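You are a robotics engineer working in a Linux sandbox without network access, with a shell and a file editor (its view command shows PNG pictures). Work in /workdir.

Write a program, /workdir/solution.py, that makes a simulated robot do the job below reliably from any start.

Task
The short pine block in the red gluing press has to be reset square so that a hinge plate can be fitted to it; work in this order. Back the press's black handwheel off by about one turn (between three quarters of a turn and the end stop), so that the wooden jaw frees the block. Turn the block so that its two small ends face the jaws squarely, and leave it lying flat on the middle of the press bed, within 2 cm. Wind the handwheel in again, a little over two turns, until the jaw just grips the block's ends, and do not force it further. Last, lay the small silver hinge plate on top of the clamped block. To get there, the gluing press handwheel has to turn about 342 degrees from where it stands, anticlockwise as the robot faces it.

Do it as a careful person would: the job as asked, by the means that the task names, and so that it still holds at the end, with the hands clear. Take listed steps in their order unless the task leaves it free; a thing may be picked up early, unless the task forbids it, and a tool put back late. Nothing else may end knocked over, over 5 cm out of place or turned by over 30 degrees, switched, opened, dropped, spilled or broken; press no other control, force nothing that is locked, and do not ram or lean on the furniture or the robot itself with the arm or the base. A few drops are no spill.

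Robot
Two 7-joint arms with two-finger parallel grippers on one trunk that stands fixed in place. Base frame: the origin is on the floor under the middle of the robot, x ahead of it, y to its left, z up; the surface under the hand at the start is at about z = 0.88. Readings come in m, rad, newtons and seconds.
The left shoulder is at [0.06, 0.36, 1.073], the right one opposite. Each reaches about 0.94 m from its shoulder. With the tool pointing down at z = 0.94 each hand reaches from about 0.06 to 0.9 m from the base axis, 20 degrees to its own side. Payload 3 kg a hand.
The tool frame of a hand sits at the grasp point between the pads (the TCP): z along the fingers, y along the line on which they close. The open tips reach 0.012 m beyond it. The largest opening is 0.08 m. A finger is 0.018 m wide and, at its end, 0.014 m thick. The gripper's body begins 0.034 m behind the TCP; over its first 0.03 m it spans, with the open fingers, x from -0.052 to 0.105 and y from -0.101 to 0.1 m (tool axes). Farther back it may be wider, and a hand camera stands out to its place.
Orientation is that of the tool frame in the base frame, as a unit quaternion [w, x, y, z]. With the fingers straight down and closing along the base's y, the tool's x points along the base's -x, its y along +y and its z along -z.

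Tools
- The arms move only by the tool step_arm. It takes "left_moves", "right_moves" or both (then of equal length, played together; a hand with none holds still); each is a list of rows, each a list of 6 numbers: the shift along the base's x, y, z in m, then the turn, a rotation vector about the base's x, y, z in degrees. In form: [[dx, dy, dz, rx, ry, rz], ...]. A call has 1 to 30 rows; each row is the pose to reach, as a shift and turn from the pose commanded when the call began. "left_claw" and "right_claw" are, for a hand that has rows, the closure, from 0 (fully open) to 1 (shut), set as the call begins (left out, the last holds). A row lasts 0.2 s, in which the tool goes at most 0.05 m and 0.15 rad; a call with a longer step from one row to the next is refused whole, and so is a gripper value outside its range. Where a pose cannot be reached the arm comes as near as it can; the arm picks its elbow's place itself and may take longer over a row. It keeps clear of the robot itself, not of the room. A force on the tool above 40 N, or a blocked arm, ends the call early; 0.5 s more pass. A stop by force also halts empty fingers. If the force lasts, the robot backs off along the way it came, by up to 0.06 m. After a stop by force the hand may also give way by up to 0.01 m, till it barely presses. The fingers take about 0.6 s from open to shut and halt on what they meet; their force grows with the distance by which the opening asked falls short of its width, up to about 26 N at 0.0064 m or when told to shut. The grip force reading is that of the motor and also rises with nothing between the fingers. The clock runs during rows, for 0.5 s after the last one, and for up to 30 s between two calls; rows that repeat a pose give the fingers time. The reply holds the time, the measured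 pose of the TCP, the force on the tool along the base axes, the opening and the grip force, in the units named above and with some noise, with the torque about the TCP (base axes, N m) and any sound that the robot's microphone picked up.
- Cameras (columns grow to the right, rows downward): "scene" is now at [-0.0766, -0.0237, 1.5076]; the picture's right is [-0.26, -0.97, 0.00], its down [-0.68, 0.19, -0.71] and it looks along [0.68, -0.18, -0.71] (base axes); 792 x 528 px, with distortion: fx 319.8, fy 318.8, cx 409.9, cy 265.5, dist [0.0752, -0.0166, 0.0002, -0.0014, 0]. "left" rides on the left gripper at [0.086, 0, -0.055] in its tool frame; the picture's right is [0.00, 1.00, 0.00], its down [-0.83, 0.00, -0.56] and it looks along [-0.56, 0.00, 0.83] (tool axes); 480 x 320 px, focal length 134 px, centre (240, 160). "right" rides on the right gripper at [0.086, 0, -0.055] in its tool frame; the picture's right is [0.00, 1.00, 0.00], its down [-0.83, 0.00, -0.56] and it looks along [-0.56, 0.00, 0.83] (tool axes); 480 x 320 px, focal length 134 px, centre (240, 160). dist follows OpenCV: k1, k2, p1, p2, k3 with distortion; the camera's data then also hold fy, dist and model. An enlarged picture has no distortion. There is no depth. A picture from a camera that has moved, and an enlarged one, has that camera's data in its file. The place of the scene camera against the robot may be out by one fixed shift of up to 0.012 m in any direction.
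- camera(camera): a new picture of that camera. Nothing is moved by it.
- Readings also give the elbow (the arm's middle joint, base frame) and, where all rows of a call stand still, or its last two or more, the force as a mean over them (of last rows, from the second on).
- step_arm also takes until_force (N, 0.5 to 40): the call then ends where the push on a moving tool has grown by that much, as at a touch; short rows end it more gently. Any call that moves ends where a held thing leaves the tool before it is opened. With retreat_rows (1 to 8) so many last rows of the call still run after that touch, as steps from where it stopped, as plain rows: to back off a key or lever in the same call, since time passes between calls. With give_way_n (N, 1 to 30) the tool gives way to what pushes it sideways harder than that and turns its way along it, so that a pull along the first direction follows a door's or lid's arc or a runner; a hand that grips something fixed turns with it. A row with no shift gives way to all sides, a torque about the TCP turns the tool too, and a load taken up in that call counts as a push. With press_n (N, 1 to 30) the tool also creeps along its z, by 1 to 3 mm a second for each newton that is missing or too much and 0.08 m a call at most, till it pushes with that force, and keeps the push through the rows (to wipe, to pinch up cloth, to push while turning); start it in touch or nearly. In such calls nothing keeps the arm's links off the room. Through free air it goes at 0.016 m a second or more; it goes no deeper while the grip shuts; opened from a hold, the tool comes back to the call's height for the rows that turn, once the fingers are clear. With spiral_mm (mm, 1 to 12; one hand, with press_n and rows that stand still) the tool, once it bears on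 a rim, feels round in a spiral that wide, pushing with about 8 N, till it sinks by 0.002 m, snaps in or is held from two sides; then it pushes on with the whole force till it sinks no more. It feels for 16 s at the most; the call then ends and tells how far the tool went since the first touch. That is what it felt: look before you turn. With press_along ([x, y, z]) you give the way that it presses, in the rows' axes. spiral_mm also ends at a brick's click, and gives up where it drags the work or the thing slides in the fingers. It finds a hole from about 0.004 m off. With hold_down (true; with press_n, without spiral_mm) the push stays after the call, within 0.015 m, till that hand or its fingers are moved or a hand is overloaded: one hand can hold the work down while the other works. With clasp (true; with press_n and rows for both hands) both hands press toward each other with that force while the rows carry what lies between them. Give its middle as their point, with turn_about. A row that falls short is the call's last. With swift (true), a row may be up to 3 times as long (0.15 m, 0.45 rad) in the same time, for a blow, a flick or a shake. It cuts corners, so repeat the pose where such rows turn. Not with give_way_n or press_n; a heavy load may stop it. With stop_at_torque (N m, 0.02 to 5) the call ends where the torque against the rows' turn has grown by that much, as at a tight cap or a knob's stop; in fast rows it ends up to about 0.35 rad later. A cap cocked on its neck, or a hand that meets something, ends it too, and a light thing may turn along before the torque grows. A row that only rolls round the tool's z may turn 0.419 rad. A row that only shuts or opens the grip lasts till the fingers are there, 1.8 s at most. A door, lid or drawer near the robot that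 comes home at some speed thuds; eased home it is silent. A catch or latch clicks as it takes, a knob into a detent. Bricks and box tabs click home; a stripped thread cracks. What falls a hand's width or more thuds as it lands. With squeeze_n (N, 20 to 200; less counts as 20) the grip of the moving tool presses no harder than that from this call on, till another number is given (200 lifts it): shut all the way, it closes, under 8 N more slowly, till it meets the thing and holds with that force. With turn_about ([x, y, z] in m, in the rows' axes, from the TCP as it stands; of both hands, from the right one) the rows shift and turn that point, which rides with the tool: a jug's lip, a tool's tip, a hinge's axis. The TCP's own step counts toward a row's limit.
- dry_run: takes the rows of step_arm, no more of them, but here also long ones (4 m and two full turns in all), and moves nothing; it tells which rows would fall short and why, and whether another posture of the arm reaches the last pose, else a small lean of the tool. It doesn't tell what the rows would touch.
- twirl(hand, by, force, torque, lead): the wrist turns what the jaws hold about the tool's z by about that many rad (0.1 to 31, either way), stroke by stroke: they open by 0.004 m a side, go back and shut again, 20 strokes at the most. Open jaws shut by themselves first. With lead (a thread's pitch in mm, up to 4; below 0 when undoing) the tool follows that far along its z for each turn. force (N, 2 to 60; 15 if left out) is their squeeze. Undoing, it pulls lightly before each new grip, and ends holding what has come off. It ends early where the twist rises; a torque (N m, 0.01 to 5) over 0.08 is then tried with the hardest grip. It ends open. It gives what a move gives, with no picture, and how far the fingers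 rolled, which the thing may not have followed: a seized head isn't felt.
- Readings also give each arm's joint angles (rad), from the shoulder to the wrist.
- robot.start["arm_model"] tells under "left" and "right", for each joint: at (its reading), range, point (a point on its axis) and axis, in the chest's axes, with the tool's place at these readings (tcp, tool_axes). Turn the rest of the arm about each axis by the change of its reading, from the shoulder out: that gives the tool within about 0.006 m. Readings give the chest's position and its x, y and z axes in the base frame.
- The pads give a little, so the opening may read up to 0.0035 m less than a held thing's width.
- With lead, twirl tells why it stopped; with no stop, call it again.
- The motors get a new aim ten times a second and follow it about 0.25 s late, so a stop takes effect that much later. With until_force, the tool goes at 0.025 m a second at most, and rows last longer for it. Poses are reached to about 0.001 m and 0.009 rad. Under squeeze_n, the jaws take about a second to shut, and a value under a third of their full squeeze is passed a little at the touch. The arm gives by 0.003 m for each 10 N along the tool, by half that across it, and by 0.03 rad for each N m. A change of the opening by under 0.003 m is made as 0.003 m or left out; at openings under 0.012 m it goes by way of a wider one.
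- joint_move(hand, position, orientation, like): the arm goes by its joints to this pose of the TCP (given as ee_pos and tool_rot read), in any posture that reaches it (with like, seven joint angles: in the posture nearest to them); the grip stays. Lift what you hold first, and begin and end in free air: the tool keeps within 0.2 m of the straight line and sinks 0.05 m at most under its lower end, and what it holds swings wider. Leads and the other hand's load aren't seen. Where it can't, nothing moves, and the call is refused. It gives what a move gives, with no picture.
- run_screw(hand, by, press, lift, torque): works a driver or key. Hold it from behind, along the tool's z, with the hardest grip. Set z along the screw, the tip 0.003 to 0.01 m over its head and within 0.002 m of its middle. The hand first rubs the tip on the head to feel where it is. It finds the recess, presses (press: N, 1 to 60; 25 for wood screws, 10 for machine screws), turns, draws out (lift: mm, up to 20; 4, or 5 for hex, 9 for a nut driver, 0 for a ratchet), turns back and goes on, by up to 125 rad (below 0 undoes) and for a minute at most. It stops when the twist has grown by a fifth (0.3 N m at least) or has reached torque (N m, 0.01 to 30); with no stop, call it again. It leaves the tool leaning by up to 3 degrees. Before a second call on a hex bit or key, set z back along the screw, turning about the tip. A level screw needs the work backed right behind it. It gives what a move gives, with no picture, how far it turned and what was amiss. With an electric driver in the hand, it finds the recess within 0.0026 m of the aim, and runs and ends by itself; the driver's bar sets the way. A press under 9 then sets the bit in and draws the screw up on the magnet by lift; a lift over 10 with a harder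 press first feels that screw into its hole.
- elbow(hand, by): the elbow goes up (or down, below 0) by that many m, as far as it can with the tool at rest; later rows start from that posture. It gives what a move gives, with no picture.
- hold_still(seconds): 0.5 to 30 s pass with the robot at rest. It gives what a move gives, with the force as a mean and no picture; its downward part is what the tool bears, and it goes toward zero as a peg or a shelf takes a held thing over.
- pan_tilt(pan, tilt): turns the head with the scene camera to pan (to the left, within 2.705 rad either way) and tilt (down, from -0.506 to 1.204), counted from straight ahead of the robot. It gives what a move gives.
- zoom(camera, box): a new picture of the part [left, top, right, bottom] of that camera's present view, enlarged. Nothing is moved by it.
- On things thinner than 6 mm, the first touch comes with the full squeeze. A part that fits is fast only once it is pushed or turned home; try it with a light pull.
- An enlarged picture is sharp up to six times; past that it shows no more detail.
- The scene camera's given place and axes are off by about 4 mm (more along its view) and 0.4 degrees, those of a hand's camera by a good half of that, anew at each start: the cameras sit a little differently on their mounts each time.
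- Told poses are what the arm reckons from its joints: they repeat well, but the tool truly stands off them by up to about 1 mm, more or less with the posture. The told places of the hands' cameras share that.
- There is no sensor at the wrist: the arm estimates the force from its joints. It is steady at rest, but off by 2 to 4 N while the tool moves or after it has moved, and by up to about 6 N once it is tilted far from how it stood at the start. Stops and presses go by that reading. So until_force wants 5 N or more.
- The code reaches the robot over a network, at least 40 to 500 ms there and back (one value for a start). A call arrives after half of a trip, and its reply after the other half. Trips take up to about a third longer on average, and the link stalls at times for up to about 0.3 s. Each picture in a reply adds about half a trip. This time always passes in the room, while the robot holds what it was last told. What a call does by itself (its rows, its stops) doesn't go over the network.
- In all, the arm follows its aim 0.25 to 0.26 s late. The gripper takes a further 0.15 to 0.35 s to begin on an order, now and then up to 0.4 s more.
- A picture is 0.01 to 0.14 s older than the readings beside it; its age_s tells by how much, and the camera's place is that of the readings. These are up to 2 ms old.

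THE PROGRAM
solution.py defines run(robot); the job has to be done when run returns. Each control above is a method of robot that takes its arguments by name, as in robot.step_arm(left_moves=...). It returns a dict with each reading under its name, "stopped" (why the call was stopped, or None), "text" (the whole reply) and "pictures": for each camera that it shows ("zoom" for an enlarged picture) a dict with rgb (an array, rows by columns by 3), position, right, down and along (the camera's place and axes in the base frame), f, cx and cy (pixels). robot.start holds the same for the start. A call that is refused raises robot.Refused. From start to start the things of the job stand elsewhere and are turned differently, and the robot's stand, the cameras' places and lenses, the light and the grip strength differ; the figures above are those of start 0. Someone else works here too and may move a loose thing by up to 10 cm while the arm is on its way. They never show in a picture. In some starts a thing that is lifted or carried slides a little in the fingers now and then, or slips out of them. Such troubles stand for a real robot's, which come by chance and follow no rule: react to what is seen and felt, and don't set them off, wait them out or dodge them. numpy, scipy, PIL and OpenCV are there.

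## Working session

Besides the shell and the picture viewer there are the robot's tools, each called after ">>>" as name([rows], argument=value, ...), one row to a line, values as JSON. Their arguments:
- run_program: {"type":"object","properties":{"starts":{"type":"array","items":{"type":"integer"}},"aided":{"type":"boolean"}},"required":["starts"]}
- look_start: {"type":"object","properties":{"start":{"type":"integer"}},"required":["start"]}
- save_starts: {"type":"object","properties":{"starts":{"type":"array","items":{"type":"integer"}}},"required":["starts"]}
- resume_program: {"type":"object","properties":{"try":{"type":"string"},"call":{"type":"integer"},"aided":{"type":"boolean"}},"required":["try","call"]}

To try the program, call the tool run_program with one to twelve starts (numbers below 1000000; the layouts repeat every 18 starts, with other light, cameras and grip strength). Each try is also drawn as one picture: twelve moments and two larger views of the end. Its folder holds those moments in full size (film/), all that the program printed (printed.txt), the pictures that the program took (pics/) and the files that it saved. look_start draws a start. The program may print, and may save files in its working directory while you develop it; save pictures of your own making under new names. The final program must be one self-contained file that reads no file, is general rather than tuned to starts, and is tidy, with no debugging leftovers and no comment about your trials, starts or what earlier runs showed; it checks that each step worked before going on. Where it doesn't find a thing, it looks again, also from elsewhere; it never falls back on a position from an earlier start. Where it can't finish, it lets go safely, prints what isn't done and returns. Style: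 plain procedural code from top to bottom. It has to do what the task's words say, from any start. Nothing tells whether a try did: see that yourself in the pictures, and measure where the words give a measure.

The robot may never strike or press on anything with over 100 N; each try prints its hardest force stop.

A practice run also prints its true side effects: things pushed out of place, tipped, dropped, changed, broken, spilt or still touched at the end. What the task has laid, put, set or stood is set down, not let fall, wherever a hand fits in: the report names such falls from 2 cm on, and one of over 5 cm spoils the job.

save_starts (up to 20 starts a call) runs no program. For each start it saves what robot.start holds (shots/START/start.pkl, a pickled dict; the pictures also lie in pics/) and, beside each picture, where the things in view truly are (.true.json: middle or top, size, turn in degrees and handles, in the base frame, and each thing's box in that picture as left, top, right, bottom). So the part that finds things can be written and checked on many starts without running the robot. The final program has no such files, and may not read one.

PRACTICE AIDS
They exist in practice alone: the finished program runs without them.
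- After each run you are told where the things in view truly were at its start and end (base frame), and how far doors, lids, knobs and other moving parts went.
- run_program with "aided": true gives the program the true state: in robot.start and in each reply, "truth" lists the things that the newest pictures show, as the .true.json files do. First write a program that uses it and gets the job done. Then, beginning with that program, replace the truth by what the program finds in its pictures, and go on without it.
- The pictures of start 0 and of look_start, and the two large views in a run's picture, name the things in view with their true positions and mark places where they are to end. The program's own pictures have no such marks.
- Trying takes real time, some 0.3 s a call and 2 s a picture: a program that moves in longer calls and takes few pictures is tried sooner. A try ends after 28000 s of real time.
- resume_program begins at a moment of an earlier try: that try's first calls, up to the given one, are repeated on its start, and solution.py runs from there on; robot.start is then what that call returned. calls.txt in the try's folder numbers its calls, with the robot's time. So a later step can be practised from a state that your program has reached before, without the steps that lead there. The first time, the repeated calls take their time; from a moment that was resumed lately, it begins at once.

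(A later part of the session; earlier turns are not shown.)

```bash
cd /workdir && sed -n 330,660p master.py
```

```text
    xs, ys = (np.arange(a - 1.3 * size, b + 1.3 * size, cell) for a, b in zip(low, high))
    grid = np.stack(np.meshgrid(xs, ys, [level]), -1)[:, :, 0]
    boxes, yaws = placed(thing["parts"]), np.radians(thing["yaws"])
    views = [plan_view(pic, thing, bench_tint, grid + [0, 0, box[2] + box[5] / 2], others) for box in boxes]

    allowed = ((grid[..., :2] >= low) & (grid[..., :2] <= high)).all(-1)
    promise = cv2.GaussianBlur(views[0][0], (0, 0), 0.4 * size / cell)[allowed]
    spots = grid[allowed][np.argsort(-promise)[:2000]]
    cells, scores = np.float32((spots - grid[0, 0])[:, None, :2] / cell), np.zeros((len(yaws), len(spots)))
    steps = np.linspace(-0.42, 0.42, 8)
    inside, sides = list(itertools.product(steps, steps)), np.array(list(itertools.product((-0.5, 0.5), steps)))
    for (box, (alike, slopes)), (score, yaw) in itertools.product(zip(boxes, views), zip(scores, yaws)):
        axes = spin(yaw)[:2, :2].T

        def at(image, marks):
            return sample(image, cells + np.float32((box[:2] + marks * box[3:5]) @ axes / cell))

        edges = [np.tanh(norm(at(np.float32(x * slopes[0] + y * slopes[1]), marks), axis=2) / 0.08).mean(1)
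                 for (x, y), marks in zip(axes, (sides, sides[:, ::-1]))]
        score += np.average(edges, 0, box[[4, 3]]) * at(alike, inside).mean(1) ** 2 / len(boxes)
    if len(others):
        scores *= distance(spots + [0, 0, 0.007], others) > 0.004
    turn, spot = np.unravel_index(scores.argmax(), scores.shape)
    return scores[turn, spot], np.r_[spots[spot], yaws[turn]]


def find_edges(pic, image, points, ways, reach):
    """The strongest edge near each point: its pixel, and its normal weighed by strength and in m per pixel."""
    pixels, scale = project(pic, points)
    tangent = project(pic, points + 0.001 * ways)[0] - pixels
    normal = (tangent[:, ::-1] * [-1, 1] / (norm(tangent, axis=1, keepdims=True) + 1e-9))[:, None]
    steps = np.linspace(-1, 1, 33)
    line = pixels[:, None] + (np.maximum(reach / scale, 1.5)[:, None] * steps)[..., None] * normal
    slope = norm(sample(image, line + normal) - sample(image, line - normal), axis=2)
    peaks = np.zeros_like(slope)
    peaks[:, 1:-1] = slope[:, 1:-1] * (slope[:, 1:-1] >= np.maximum(slope[:, :-2], slope[:, 2:]))
    best = np.arange(len(points)), (peaks * np.exp(-steps ** 2)).argmax(1)
    return line[best], normal[:, 0] * (scale * np.minimum(peaks[best] / 0.3, 1))[:, None]


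def fit_edges(model, guess, spread, reaches, spacing, screens):
    """The values for which the edges of the boxes lie on those in the pictures; model(values) gives both."""
    values = guess
    pics, boxes = model(values)
    images, marks = [contrast_image(pic) for pic in pics], edge_marks(boxes, spacing)

    def misfit(trial):
        trial_pics, trial_boxes = model(trial)
        trial_points = edge_points(trial_boxes, marks)[0]
        offsets = [((project(trial_pics[i], trial_points[mask])[0] - pixels) * normals).sum(1) / 0.0007
                   for i, mask, pixels, normals in found]
        return np.concatenate(offsets + [(trial - guess) / spread])

    for reach in reaches:
        pics, boxes = model(values)
        points, ways = edge_points(boxes, marks)
        found = []
        for number, (pic, image) in enumerate(zip(pics, images)):
            seen = in_view(pic, points) & ~hidden(pic["position"], points, np.r_[boxes, screens])
            if seen.any():
                found.append((number, seen, *find_edges(pic, image, points[seen], ways[seen], reach)))
        values = least_squares(misfit, values, loss="cauchy", x_scale=spread, max_nfev=8).x
    return values


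def refine(job, pic, thing, pose):
    """Fits a thing's edges from a rough pose, and remembers the result."""
    screens = np.r_[placed(PRESS["parts"]), loose_boxes(job, (JAW, BLOCK, CORK), thing)]
    x, y, yaw = fit_edges(lambda v: ([pic], placed(thing["parts"], (v[0], v[1], pose[2], v[2]))), pose[[0, 1, 3]],
                          np.array([0.005, 0.005, 0.15]), (0.003, 0.002, 0.0015), 0.002, screens)
    job["poses"][thing["name"]] = np.array([x, y, pose[2], yaw])
    return job["poses"][thing["name"]]


def locate(job, pic, thing, middle, reach):
    """The pose of a loose thing in this area of a picture, on whatever it may lie; None if it isn't there."""
    finds = [(thing["sure"], None)]
    bearers = (BLOCK, CORK) if thing is PLATE else ()
    for support in np.r_[placed(SUPPORTS), loose_boxes(job, bearers, thing)]:
        half = abs(spin(support[6])) @ support[3:6] / 2
        low = np.maximum(np.subtract(middle, reach), (support[:3] - half)[:2] + 0.005)
        high = np.minimum(np.add(middle, reach), (support[:3] + half)[:2] - 0.005)
        if (high > low + 0.01).all():
            finds.append(search(pic, thing, job["tint"], support[2] + half[2], low, high, surroundings(job, thing)))
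    pose = max(finds, key=lambda find: find[0])[1]
    note("  locate", thing["name"], [round(f[0], 2) for f in finds[1:]], None if pose is None else pose.round(4))  # DEV
    return None if pose is None else refine(job, pic, thing, pose)


def look_again(job, thing, pose):
    """A thing's pose by a close look, or None. A poor view only tells whether the thing is still there."""
    pic, others, rim = look(job, CLOSE), surroundings(job, thing), outline(placed(thing["parts"], pose), 0.004)
    rim = rim[rim[:, 2] > pose[2] + 0.001]
    share = (in_view(pic, rim) & ~hidden(pic["position"], rim, others)).mean()
    found = locate(job, pic, thing, pose[:2], (0.025, 0.025)) if share > 0.95 else None
    if found is not None:
        return found
    as_it_lay = dict(thing, yaws=[np.degrees(pose[3])])
    score, _ = search(pic, as_it_lay, job["tint"], pose[2], pose[:2] - 0.003, pose[:2] + 0.003, others)
    note("  hidden look", round(share, 2), round(score, 2))  # DEV
    return pose if share < 0.4 or score > 0.5 * thing["sure"] * share ** 3 else None


def go_to_view(job, view):
    travel(job, np.multiply(view[0], [1, side(job), 1]), side(job) * np.radians(view[1]))


def find(job, thing, near):
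    """Looks for a thing from one viewpoint after the other, first where it should be, then with the other hand."""
    for hand in sorted(SIDES, key=lambda hand: hand != job["hand"]):
        use_hand(job, hand)
        mirror = np.array([1, side(job)])
        for view in sorted(PRESS_VIEWS + SIDE_VIEWS, key=lambda view: (abs(mirror * near - view[2]) > view[3]).any()):
            go_to_view(job, view)
            pic = look(job, WIDE)
            if thing is PLATE:
                locate(job, pic, CORK, mirror * view[2], view[3])
            pose = locate(job, pic, thing, mirror * view[2], view[3])
            if pose is not None:
                return pose
    raise RuntimeError(f"the {thing['name']} is nowhere to be seen")


def measure_jaw(job):
    """How far the wooden jaw is wound in from its end stop."""
    for view in PRESS_VIEWS:
        go_to_view(job, view)
        pic = look(job, WIDE)
        score, pose = search(pic, JAW, job["tint"], 0, (-0.003, -0.003), (0.033, 0.003))
        if score > JAW["sure"]:
            note("  jaw", round(score, 2), refine(job, pic, JAW, pose).round(4))  # DEV
            return refine(job, pic, JAW, pose)[0]
    raise RuntimeError("the wooden jaw is not to be seen")


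# Where the press stands

def shifted_site(site, pose):
    return site + np.r_[spin(site[3]) @ pose[:3], pose[3]]


def survey(job):
    """Fits the place of the press and the mounting of the hand's camera together, from several views."""
    shots = []
    for view in SIDE_VIEWS[1::-1] + PRESS_VIEWS[::-1]:
        go_to_view(job, view)
        shots.append(zoom(job, job["hand"], WIDE))
    job["tint"] = main_tint(shots[1])
    pics = [reframe(shot, job["site"], np.zeros(6)) for shot in shots[2:]]
    score, pose = max((search(pic, PRESS, job["tint"], 0, (-0.04, -0.04), (0.04, 0.04)) for pic in pics), key=lambda find: find[0])
    if score < PRESS["sure"]:
        raise RuntimeError(f"the {job['hand']} hand's camera doesn't show the press")
    site = shifted_site(job["site"], pose)

    def model(values):
        return [reframe(shot, np.insert(values[:3], 2, site[2]), values[3:]) for shot in shots], placed(PRESS["parts"])

    values = fit_edges(model, np.r_[site[[0, 1, 3]], np.zeros(6)], np.array([0.02, 0.02, 0.1] + [0.002] * 3 + [0.004] * 3),
                       (0.012, 0.009, 0.006, 0.004, 0.003, 0.002, 0.0015, 0.0015), 0.005, np.zeros((0, 7)))
    job["site"], job["trim"] = np.insert(values[:3], 2, site[2]), values[3:]
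    note("site", job["site"].round(4), job["trim"].round(4), round(score, 2))  # DEV


def park(job):
    places, posture = (PARKED_PLACES, PARKED_POSTURE) if job["hand"] == "right" else (READY_PLACES, DOWN_POSTURE)
    swing_arm(job, places * [1, side(job), 1], downward(0), posture)


def clear_hand(job):
    travel(job, (-0.15, 0.25 * side(job), 0.3), 0)


def use_hand(job, hand):
    if hand != job["hand"]:
        clear_hand(job)
        park(job)
        job["hand"] = hand
        swing_arm(job, READY_PLACES * [1, side(job), 1], downward(0), DOWN_POSTURE)
        survey(job)


def find_press(job):
    """Takes both arms out of the scene camera's way, finds the press with it, and looks closer with the left hand."""
    job["hand"] = "right"
    park(job)
    job["hand"] = "left"
    move(job, [(READY_PLACES[0] - job["site"][:3], downward(0))])
    for pan in (-0.1, 0.35, -0.55):
        job["robot"].pan_tilt(pan=pan, tilt=0.8)
        pic = reframe(zoom(job, "scene", [198, 132, 594, 396]), job["site"], np.zeros(6))
        middle = 0.6 * spin(pan)[:2, 0]
        score, pose = search(pic, PRESS, main_tint(pic), 0, middle - 0.3, middle + 0.3)
        note("scene", round(score, 2), pose.round(3))  # DEV
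        if score > PRESS["sure"]:
            job["site"] = shifted_site(job["site"], pose)
            return survey(job)
    raise RuntimeError("the press is nowhere to be seen")


# Working the handwheel: the fingers cage the crank handle loosely and roll with it

def handle_place(angle, depth=-0.06):
    return PIVOT + [depth, -CRANK * np.sin(np.radians(angle)), CRANK * np.cos(np.radians(angle))]


def wrist_roll(angle):
    """The roll that keeps the pads across the handle's path and the wrist in its range; it jumps twice a turn."""
    phase = (angle + 100) % 360 - 100
    return min(phase, 35) if phase < 45 else max(phase - 180, -120)


def roll_to(job, place, roll):
    camera_side = tool_pose(job)[1].apply([1, 0, 0])
    halfway = (np.degrees(np.arctan2(-camera_side[1], camera_side[2])) + roll) / 2
    if not (move(job, [(place, forward(halfway)), (place, forward(roll))]) and move(job, [(place, forward(roll))])):
        raise RuntimeError("the hand can't get round the crank handle")


def handle_fits(job):
    """How well the red handle before the black wheel fits the hand's view, for each even angle."""
    ring = 0.01 * np.array([[0, np.cos(a), np.sin(a)] for a in np.arange(0, 2 * np.pi, 0.4)])
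    pic = look(job, HUB)
    shapes = np.zeros((180, *pic["rgb"].shape[:2]), np.uint8)
    for shape, angle in zip(shapes, range(0, 360, 2)):
        ends = project(pic, np.r_[ring + handle_place(angle, -0.009), ring + handle_place(angle, -0.07)])[0]
        cv2.fillConvexPoly(shape, cv2.convexHull(ends.round().astype(np.int32)), 1)
    red = ((tint_image(pic) - job["tint"])[..., 0] > 0.25) & shapes.any(0)
    note("  handle fit", 2 * ((shapes & red).sum((1, 2)) / (1 + (shapes | red).sum((1, 2)))).argmax(), ((shapes & red).sum((1, 2)) / (1 + (shapes | red).sum((1, 2)))).max().round(2))  # DEV
    return (shapes & red).sum((1, 2)) / (1 + (shapes | red).sum((1, 2)))


def beside_handle(angle):
    """The tool pose from which the open fingers slide sideways over the handle, on the side toward the lobby."""
    place, turn = handle_place(angle), forward(wrist_roll(angle))
    slot = turn.apply([0.075, 0, 0])
    return place + slot * np.copysign(1, slot @ (LOBBY - place)), turn


def withdraw_from_handle(job):
    set_gap(job, 0.05)
    place, turn = beside_handle(job["angle"])
    move(job, [(place, turn), (LOBBY, turn)], stride=0.015)
    roll_to(job, LOBBY, 0)


def take_handle(job):
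    """Finds the handle from above the wheel, looks again from beside it, and cages it."""
    use_hand(job, "left")
    travel(job, PIVOT + [0.1, 0.22, 0.25], 0)
    swing_arm(job, in_base(job, PIVOT + [[-0.055, 0.07, 0.17], [-0.03, 0.12, 0.2]]), forward(0), CRANK_POSTURE)
    for aside in (0, 0.03, -0.03):
        set_gap(job, 0.08)
        move(job, [(PIVOT + [-0.06, aside, 0.105], forward(0))])
        fits = handle_fits(job)
        if fits.max() < 0.5:
            continue
        job["angle"] = 2 * fits.argmax()
        job["roll"] = wrist_roll(job["angle"])
        set_gap(job, 0.05)
        roll_to(job, LOBBY, job["roll"])
        if move(job, [beside_handle(job["angle"])], stride=0.015):
            job["angle"] = 2 * (fits + 2 * handle_fits(job)).argmax()
            note("  handle at", job["angle"])  # DEV
            if feel_to(job, handle_place(job["angle"]), forward(job["roll"])) < 0.005:
                set_gap(job, 0.027)
                return
        withdraw_from_handle(job)
    raise RuntimeError("the fingers didn't find their way round the crank handle")


def leave_handle(job):
    withdraw_from_handle(job)
    move(job, [(PIVOT + [-0.055, 0.07, 0.17], forward(0))])
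    swing_arm(job, in_base(job, PIVOT + [[0.1, 0.22, 0.25], [0.13, 0.3, 0.25]]), downward(0), DOWN_POSTURE)


def crank(job, by):
    """Turns the wheel clockwise by so many degrees, and tells whether it went without a rise in force."""
    goal = job["angle"] + by
    while abs(goal - job["angle"]) > 0.1:
        stroke = np.clip(goal - job["angle"], -42, 42)
        angles = job["angle"] + np.linspace(0, stroke, 2 + int(abs(stroke) / 6.5))[1:]
        roll = wrist_roll(angles[0])
        if abs(roll - job["roll"]) > 90:
            set_gap(job, 0.05)
            roll_to(job, handle_place(job["angle"]), roll)
            set_gap(job, 0.027)
        angles = [angle for angle in angles if abs(wrist_roll(angle) - roll) < 90]
        went = move(job, [(handle_place(angle), forward(wrist_roll(angle))) for angle in angles], until_force=20)
        job["angle"], job["roll"] = angles[-1], wrist_roll(angles[-1])
        if not went:
            _, y, z = tool_pose(job)[0] - PIVOT
            job["angle"] += wrapped(np.degrees(np.arctan2(-y, z)) - job["angle"], 360)
            note("crank stop", job["angle"], job["reply"]["stopped"])  # DEV
            return False
    return True


def crank_till_grip(job):
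    """Winds in by small steps, and stops as soon as the push on the handle rises over what friction takes."""
    pushes = []
    for _ in range(100):
        if not crank(job, 1.5):
            break
        along = spin(job["site"][3]) @ (handle_place(job["angle"] + 90, 0) - PIVOT) / CRANK
        pushes.append(abs(along @ reading(job, "mean force")))
        if len(pushes) > 2 and pushes[-1] > np.median(pushes[-14:-2]) + 6.5:
            note("grip at", job["angle"], np.round(pushes, 1).tolist())  # DEV
            return True
    note("no grip", job["angle"], np.round(pushes, 1).tolist())  # DEV
    return False


# Picking up and setting down

def clearance(points, boxes):
    """The least distance of some points from these boxes and from the tank."""
    return min(distance(points, boxes).min(), norm(points[:, ::2] - TANK_AXIS, axis=1).min() - TANK_RADIUS)


def room_gauge(job, thing):
    """A function that tells the least room round the hand at some tool poses, for an opening of the fingers."""
    boxes = surroundings(job, thing)
    corners, body, finger = outline(boxes, 1), outline(placed(HAND), 0.006), outline(placed(FINGER), 0.006)

    def room(poses, gap, level):
        least, pad = 0.005, finger + [0, gap / 2, 0]
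        for place, turn in poses:
            fingers = np.maximum(turn.apply(np.r_[pad, pad * [1, -1, 1]]) + place, [-1, -1, level + 0.005])
            least = min(least, clearance(np.r_[fingers, turn.apply(body) + place], boxes),
                        distance(turn.inv().apply(corners - place), placed(HAND)).min())
```

```bash
cd /workdir && sed -n 660,970p master.py
```

```text
                        distance(turn.inv().apply(corners - place), placed(HAND)).min())
            if least <= 0:
                break
        return least

    return room


def grips(thing, pose):
    """The ways to grip a thing: cost, and the tool's place, yaw, tilt and opening."""
    shape = outline(placed(thing["parts"], pose), 0.002)
    for x, y, height, turned, leeway, cost in thing["grips"]:
        point = pose[:3] + spin(pose[3]) @ [x, y, height]
        for flip, skew in itertools.product((0, 180), range(-leeway, leeway + 1, 5)):
            yaw = pose[3] + np.radians(turned + flip + skew)
            reached = abs((shape[shape[:, 2] > point[2]] - point) @ spin(yaw))
            gap = 2 * reached[reached[:, 0] < 0.013, 1].max() + thing["spare"]
            for tilt in np.radians(range(-30, 31, 10)):
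                place = point + [0, 0, 0.012 * np.cos(tilt) + 0.009 * abs(np.sin(tilt))]
                yield cost + 3 * abs(skew) + abs(np.degrees(tilt)), place, yaw, tilt, gap


def touches(thing, pose):
    """The ways to put the shut fingers, or one finger of the open hand, on top of a thing; given like grips."""
    for yaw, tilt in itertools.product(np.radians(range(0, 360, 10)), np.radians([-60, -55, -50, -40, -20, 0, 10, 20, 30, 35])):
        for spot, aside in itertools.product(thing["touches"], (0, -0.047, 0.047)):
            tip = downward(yaw, tilt).apply([0.009 * np.sign(tilt), aside, 0.012])
            cost = 1000 * np.hypot(*spot[:2]) + 300 * abs(aside) + abs(np.degrees(tilt)) / 2
            yield cost, pose[:3] + spin(pose[3]) @ spot - tip, yaw, tilt, 0.08 if aside else 0


def way_in(place, turn):
    backs = [place - turn.apply([0, 0, back]) for back in (0, 0.02, 0.05, HOVER)]
    return [(back, turn) for back in backs + [np.r_[backs[-1][:2], CRUISE]]]


def plan(job, thing, pose, ways):
    """The plainest of these ways that leaves the hand room and the camera a view: (place, yaw, tilt, gap), or None."""
    room, others = room_gauge(job, thing), surroundings(job, thing)
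    best_cost, best = np.inf, None
    for cost, place, yaw, tilt, gap in sorted(ways(thing, pose), key=lambda way: way[0]):
        yaw = wrist_yaw(job, yaw)
        cost += abs(yaw) + 30 * sum(abs(yaw - failed) < 0.3 for failed in job["failed yaws"])
        if cost >= best_cost or abs(yaw - side(job) * WRIST_MIDDLE) > WRIST_REACH:
            continue
        turn = downward(yaw, tilt)
        least = room(way_in(place, turn), gap, pose[2])
        if least > 0.001:
            eye = place + turn.apply([0.086, 0, -0.055 - HOVER])
            cost += 12000 * (0.005 - least) + 50 * hidden(eye, pose[None, :3] + [0, 0, 0.005], others)[0]
            if cost < best_cost:
                best_cost, best = cost, (place, yaw, tilt, gap)
    note("  grip", best and (round(best_cost), best[0].round(4), np.degrees(best[1:3]).round(), round(best[3], 3)))  # DEV
    return best


def close_in(job, thing, pose, ways):
    """Brings the hand close over a thing, looking on the way; returns its pose and the way chosen, or None."""
    if side(job) * pose[1] < -0.08:
        use_hand(job, min(SIDES, key=lambda hand: hand == job["hand"]))
    for _ in range(4):
        way = plan(job, thing, pose, ways)
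        if way is None:
            return None
        place, yaw, tilt, gap = way
        turn, planned = downward(yaw, tilt), pose
        if not travel(job, place - turn.apply([0, 0, HOVER]), yaw, tilt):
            break
        set_gap(job, gap)
        for back in (HOVER, 0.04):
            move(job, [(place + pose[:3] - planned[:3] - turn.apply([0, 0, back]), turn)], stride=0.015)
            pose = look_again(job, thing, pose)
            if pose is None or norm((pose - planned)[:3]) > 0.005 or abs(wrapped((pose - planned)[3], np.pi)) > 0.1:
                break
        else:
            return pose, place + pose[:3] - planned[:3], yaw, tilt, gap
        move(job, [(place - turn.apply([0, 0, HOVER]), turn)])
        if pose is None:
            break
    job["failed yaws"].append(yaw)
    return None


def pick_up(job, thing, pose):
    """Grips a thing; returns its pose and the grip, or None with the hand free again."""
    grip = close_in(job, thing, pose, grips)
    if grip:
        pose, place, yaw, tilt, gap = grip
        if feel_to(job, place, downward(yaw, tilt)) < 0.003 and 0.012 < set_gap(job, 0) < gap - 0.003:
            note("  holds", reading(job, "finger_gap"), (tool_pose(job)[0] - place).round(4))  # DEV
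            return pose, tool_pose(job)[0], yaw, tilt, gap
        note("  missed", reading(job, "finger_gap"), (tool_pose(job)[0] - place).round(4))  # DEV
        set_gap(job, gap)
        draw_back(job, HOVER)
        job["failed yaws"].append(yaw)
    return None


def holds_something(job):
    return reading(job, "finger_gap") > 0.01 and reading(job, "grasp_force") > 10


def set_down(job, lowest, gap):
    """Lowers what the hand holds till it bears, no lower than the given height of the tool, and lets go of it."""
    if holds_something(job):
        place, turn = tool_pose(job)
        feel_to(job, np.r_[place[:2], min(lowest, place[2])], turn)
        note("  set down", round(tool_pose(job)[0][2] - lowest, 4), reading(job, "finger_gap"), reading(job, "ft_force"))  # DEV
    set_gap(job, max(gap, reading(job, "finger_gap") + 0.008))
    draw_back(job, HOVER)


def carry(job, route, lowest, gap):
    """Takes what the hand holds along a route and sets it down; if the hand is held up, back where it came from."""
    start = tool_pose(job)
    arrived = move(job, route[:1], stride=0.02) and move(job, route[1:], stride=0.02)
    note("  carried", arrived, job["reply"]["stopped"], reading(job, "finger_gap"), tool_pose(job)[0].round(3))  # DEV
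    if not arrived and holds_something(job):
        poses = route[:1] + between(route, 0.02)
        reached = np.argmin([norm(place - tool_pose(job)[0]) for place, _ in poses])
        lowest = start[0][2] if move(job, poses[reached::-1] + [(start[0] + [0, 0, 0.004], start[1])]) else 0
    set_down(job, lowest, gap)


# The steps of the job

def back_off(job):
    """Winds the jaw back by the turn that the job gives, counted from where it stood at first."""
    jaw = measure_jaw(job)
    goal = job.setdefault("open jaw", jaw - BACK_OFF * JAW_PER_DEGREE)
    for _ in range(3):
        take_handle(job)
        crank(job, (goal - jaw) / JAW_PER_DEGREE - CAGE_SLACK)
        leave_handle(job)
        jaw = measure_jaw(job)
        if abs(jaw - goal) < 45 * JAW_PER_DEGREE:
            return
    raise RuntimeError("the jaw didn't go back as far as it should")


def lies_square(pose):
    return abs(pose[2] - BED) < 0.005 and abs(pose[1]) < 0.008 and abs(wrapped(pose[3], np.pi)) < np.radians(3)


def square_block(job):
    job["failed yaws"] = []
    for _ in range(8):
        pose = find(job, BLOCK, (0, 0))
        if lies_square(pose) and abs(pose[0]) < 0.015:
            return
        held = pick_up(job, BLOCK, pose)
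        if held:
            pose, place, yaw, tilt, gap = held
            rest = place[2] - pose[2] + BED
            height = rest + (0.003 if pose[2] > BED / 2 else 0.07)
            square = downward(yaw - wrapped(pose[3], np.pi), tilt)
            carry(job, [(np.r_[place[:2], height], downward(yaw, tilt)), (np.array([0, 0, height]), square)], rest - 0.001, gap)
    raise RuntimeError("the block doesn't lie square on the middle of the bed")


def wind_in(job):
    """Closes the jaw on the block; tells whether it then grips the block's ends."""
    for _ in range(3):
        free_turn = (JAW_AT_GRIP - measure_jaw(job)) / JAW_PER_DEGREE
        take_handle(job)
        if not crank(job, free_turn - 75):
            crank(job, -40)
        felt = crank_till_grip(job)
        leave_handle(job)
        closed = measure_jaw(job) > JAW_AT_GRIP - 0.002
        if not lies_square(find(job, BLOCK, (0, 0))):
            return False
        if felt and closed:
            return True
    return False


def plate_route(job, pose, place, yaw, tilt, gap, goal):
    """A low way for the gripped plate: out beside the press, and in between the jaws to above the goal."""
    room, turn, hold = room_gauge(job, PLATE), downward(yaw, tilt), place - pose[:3]
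    outward, above = np.copysign(1, pose[1]), BLOCK_TOP + 0.012
    lane = outward * np.clip(abs(pose[1]), 0.125, 0.2)
    yaws = sorted(side(job) * np.radians(range(-210, 61, 15)), key=lambda end: abs(np.sin(end)) + 0.05 * abs(end - yaw))
    for height, end in itertools.product((0.045 if abs(pose[1]) > 0.1 else above, 0.1), yaws):
        lifted = place - turn.apply([0, 0, max(height - pose[2], 0.006) / np.cos(tilt)])
        last, offset = downward(end, tilt), spin(end - yaw) @ hold
        route = [(lifted, turn), (np.array([lifted[0], outward * max(abs(lifted[1]), 0.125), lifted[2]]), turn),
                 (np.array([goal[0], lane, lifted[2]]), turn), (offset + [goal[0], lane, height], downward((yaw + end) / 2, tilt)),
                 (offset + [goal[0], lane, height], last), (offset + [goal[0], outward * 0.09, height], last),
                 (offset + [goal[0], outward * 0.07, max(height, above)], last), (offset + [*goal[:2], max(height, above)], last)]
        if room([(offset + goal, last)] + between(route, 0.025, 0.25), gap, BLOCK_TOP) > 0.003:
            note("  route", height, np.degrees(end).round())  # DEV
            return route
    return None


def plan_drag(job, pose, place, turn, gap):
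    """The shift on its support that takes the plate, and the finger on it, to the most open space; or None."""
    boxes, room = surroundings(job, PLATE), room_gauge(job, PLATE)
    shape = np.maximum(outline(placed(PLATE["parts"], pose), 0.005), [-1, -1, pose[2] + 0.005])
    best_space, best = 0, None
    for heading in np.radians(range(0, 360, 15)):
        for length in np.arange(0.01, 0.081, 0.01):
            shift = spin(heading) @ [length, 0, 0]
            foot = pose[:3] + shift * (1 + 0.015 / length) - [0, 0, 0.001]
            if (distance(foot[None], boxes)[0] > 0 or clearance(shape + shift, boxes) <= 0
                    or room([(place + shift, turn)], gap, pose[2]) < 0.001):
                break
            space = sum(clearance(shape + shift + [0, 0, up], boxes[len(SUPPORTS):]) for up in (0, 0.08))
            if space > best_space and length > 0.015:
                best_space, best = space, shift
    note("  drag", best)  # DEV
    return best


def drag_clear(job, pose):
    """Draws the plate toward open space with a finger on its top, where there is no room to grip it."""
    touch = close_in(job, PLATE, pose, touches)
    if touch:
        pose, place, yaw, tilt, gap = touch
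        turn = downward(yaw, tilt)
        shift = plan_drag(job, pose, place, turn, gap)
        if shift is not None and feel_to(job, place, turn) < 0.015:
            move(job, [(tool_pose(job)[0] + shift, turn)], stride=0.003, press_n=8, press_along=[0, 0, -1])
            note("  dragged", (tool_pose(job)[0] - place).round(4), reading(job, "ft_force"), job["reply"]["stopped"])  # DEV
        else:
            job["failed yaws"].append(yaw)
        draw_back(job, HOVER)


def lay_plate(job):
    goal, near = np.r_[job["poses"]["block"][:2], BLOCK_TOP], np.array([0, 0.2 * side(job)])
    job["failed yaws"] = []
    for _ in range(12):
        pose = find(job, PLATE, near)
        if (abs(pose[:3] - goal) < [0.015, 0.01, 0.003]).all():
            return
        near = pose[:2]
        held = pick_up(job, PLATE, pose)
        if held:
            pose, place, yaw, _, gap = held
            route = plate_route(job, *held, goal)
            if route is None:
                job["failed yaws"].append(yaw)
                set_down(job, place[2], gap)
                continue
            carry(job, route, place[2] - pose[2] + BLOCK_TOP - 0.001, gap)
            near = tool_pose(job)[0][:2]
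        elif plan(job, PLATE, pose, grips) is None:
            drag_clear(job, pose)
    raise RuntimeError("the hinge plate doesn't lie on the block")


def let_go(job):
    """Frees the hand after a failure: off the crank, or down with what it holds, and away."""
    try:
        if tool_pose(job)[1].apply([0, 0, 1])[2] > -0.5:
            if norm((tool_pose(job)[0] - PIVOT)[1:]) < CRANK + 0.02:
                withdraw_from_handle(job)
        else:
            set_down(job, 0, 0.05)
    except (RuntimeError, job["robot"].Refused) as trouble:
        print("The hand could not draw back:", trouble)


def note(*a): print(*a, file=open("notes.txt", "a"))  # DEV
class Logged:  # DEV
    def __init__(self, robot): self.robot, self.n, self.f = robot, 0, open("log.txt", "w")  # DEV
    def __getattr__(self, name):  # DEV
        real = getattr(self.robot, name)  # DEV
        if name in ("start", "Refused"): return real  # DEV
        def call(**k):  # DEV
            import inspect  # DEV
            who = "<".join(f.function for f in inspect.stack()[1:5]); self.n += 1  # DEV
            try: r = real(**k)  # DEV
            except Exception as e: print(self.n, name, who, "REFUSED", e, file=self.f, flush=True); raise  # DEV
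            extra = [l for l in r["text"].split("\n") if not l.startswith(("left", "right", "time", "chest", "head"))]  # DEV
            h = "right" if "right_moves" in k or k.get("hand") == "right" else "left"; last = np.round(k[h + "_moves"][-1], 4).tolist() if h + "_moves" in k else ""  # DEV
            print(self.n, name, who, last, "|", h[0], r.get(h + "_ee_pos"), "F", r.get(h + "_ft_force"), "gap", r.get(h + "_finger_gap"), r.get(h + "_grasp_force"), "q", r.get(h + "_joint angles"), "STOP" if r["stopped"] else "", extra if name != "zoom" else "", file=self.f, flush=True)  # DEV
            return r  # DEV
        return call  # DEV


def run(robot):
    robot = Logged(robot)  # DEV
    np.set_printoptions(suppress=True, legacy="1.25")  # DEV
    job = dict(robot=robot, reply=robot.start, site=np.array([0, 0, BENCH_HEIGHT, 0]), trim=np.zeros(6), poses={})
    steps = ["back the handwheel off", "set the block square", "wind the handwheel in", "lay the hinge plate on the block"]
    done = 0
    try:
        find_press(job)
        for _ in range(3):
            done = 0
            back_off(job)
            done = 1
            square_block(job)
            done = 2
            if wind_in(job):
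                break
        else:
            raise RuntimeError("the jaw doesn't grip the block's ends")
        done = 3
        lay_plate(job)
        clear_hand(job)
        print("Done: the block is clamped square, with the hinge plate on it.")
    except (RuntimeError, robot.Refused) as trouble:
        let_go(job)
        print(f"Not done: {'; '.join(steps[done:])}. Reason: {trouble}.")
```

```bash
cd /workdir && cp master.py solution.py && cp master.py v/sol_5.py && python -m py_compile solution.py && cat rep.py && awk 'length > 125 && !/# DEV/ {print FILENAME": "FNR": "length}' master.py
```

```text
import sys,glob,re
for d in sorted(glob.glob(f'runs/{sys.argv[1]}_start*'),key=lambda d:int(d.split('start')[1])):
    if len(sys.argv)>2 and d.split('start')[1] not in sys.argv[2:]: continue
    print('==',d); out=[]
    for l in open(d+'/notes.txt'):
        l=l.rstrip()
        if 'cork' in l: continue
        if l.startswith(('grip at','no grip')):
            p=eval(l[l.index('['):]); l=l[:14]+f' n={len(p)} {p[-6:]}'
        out.append(re.sub(r' +',' ',l.replace('array','').replace('hinge plate','pl').replace('locate','loc'))[:150])
    print('\n'.join(out[:70]))
    n=0
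    for l in open(d+'/log.txt'):
        if 'STOP' in l or 'REFUSED' in l:
            n+=1
            if n<12: print('   !',l.split('|')[0][:90],'|',l[max(l.find('STOP'),l.find('REFUSED')):][:130].rstrip())
master.py: 229: 129
master.py: 479: 131
master.py: 684: 128
master.py: 816: 128
master.py: 847: 131
master.py: 849: 130
```

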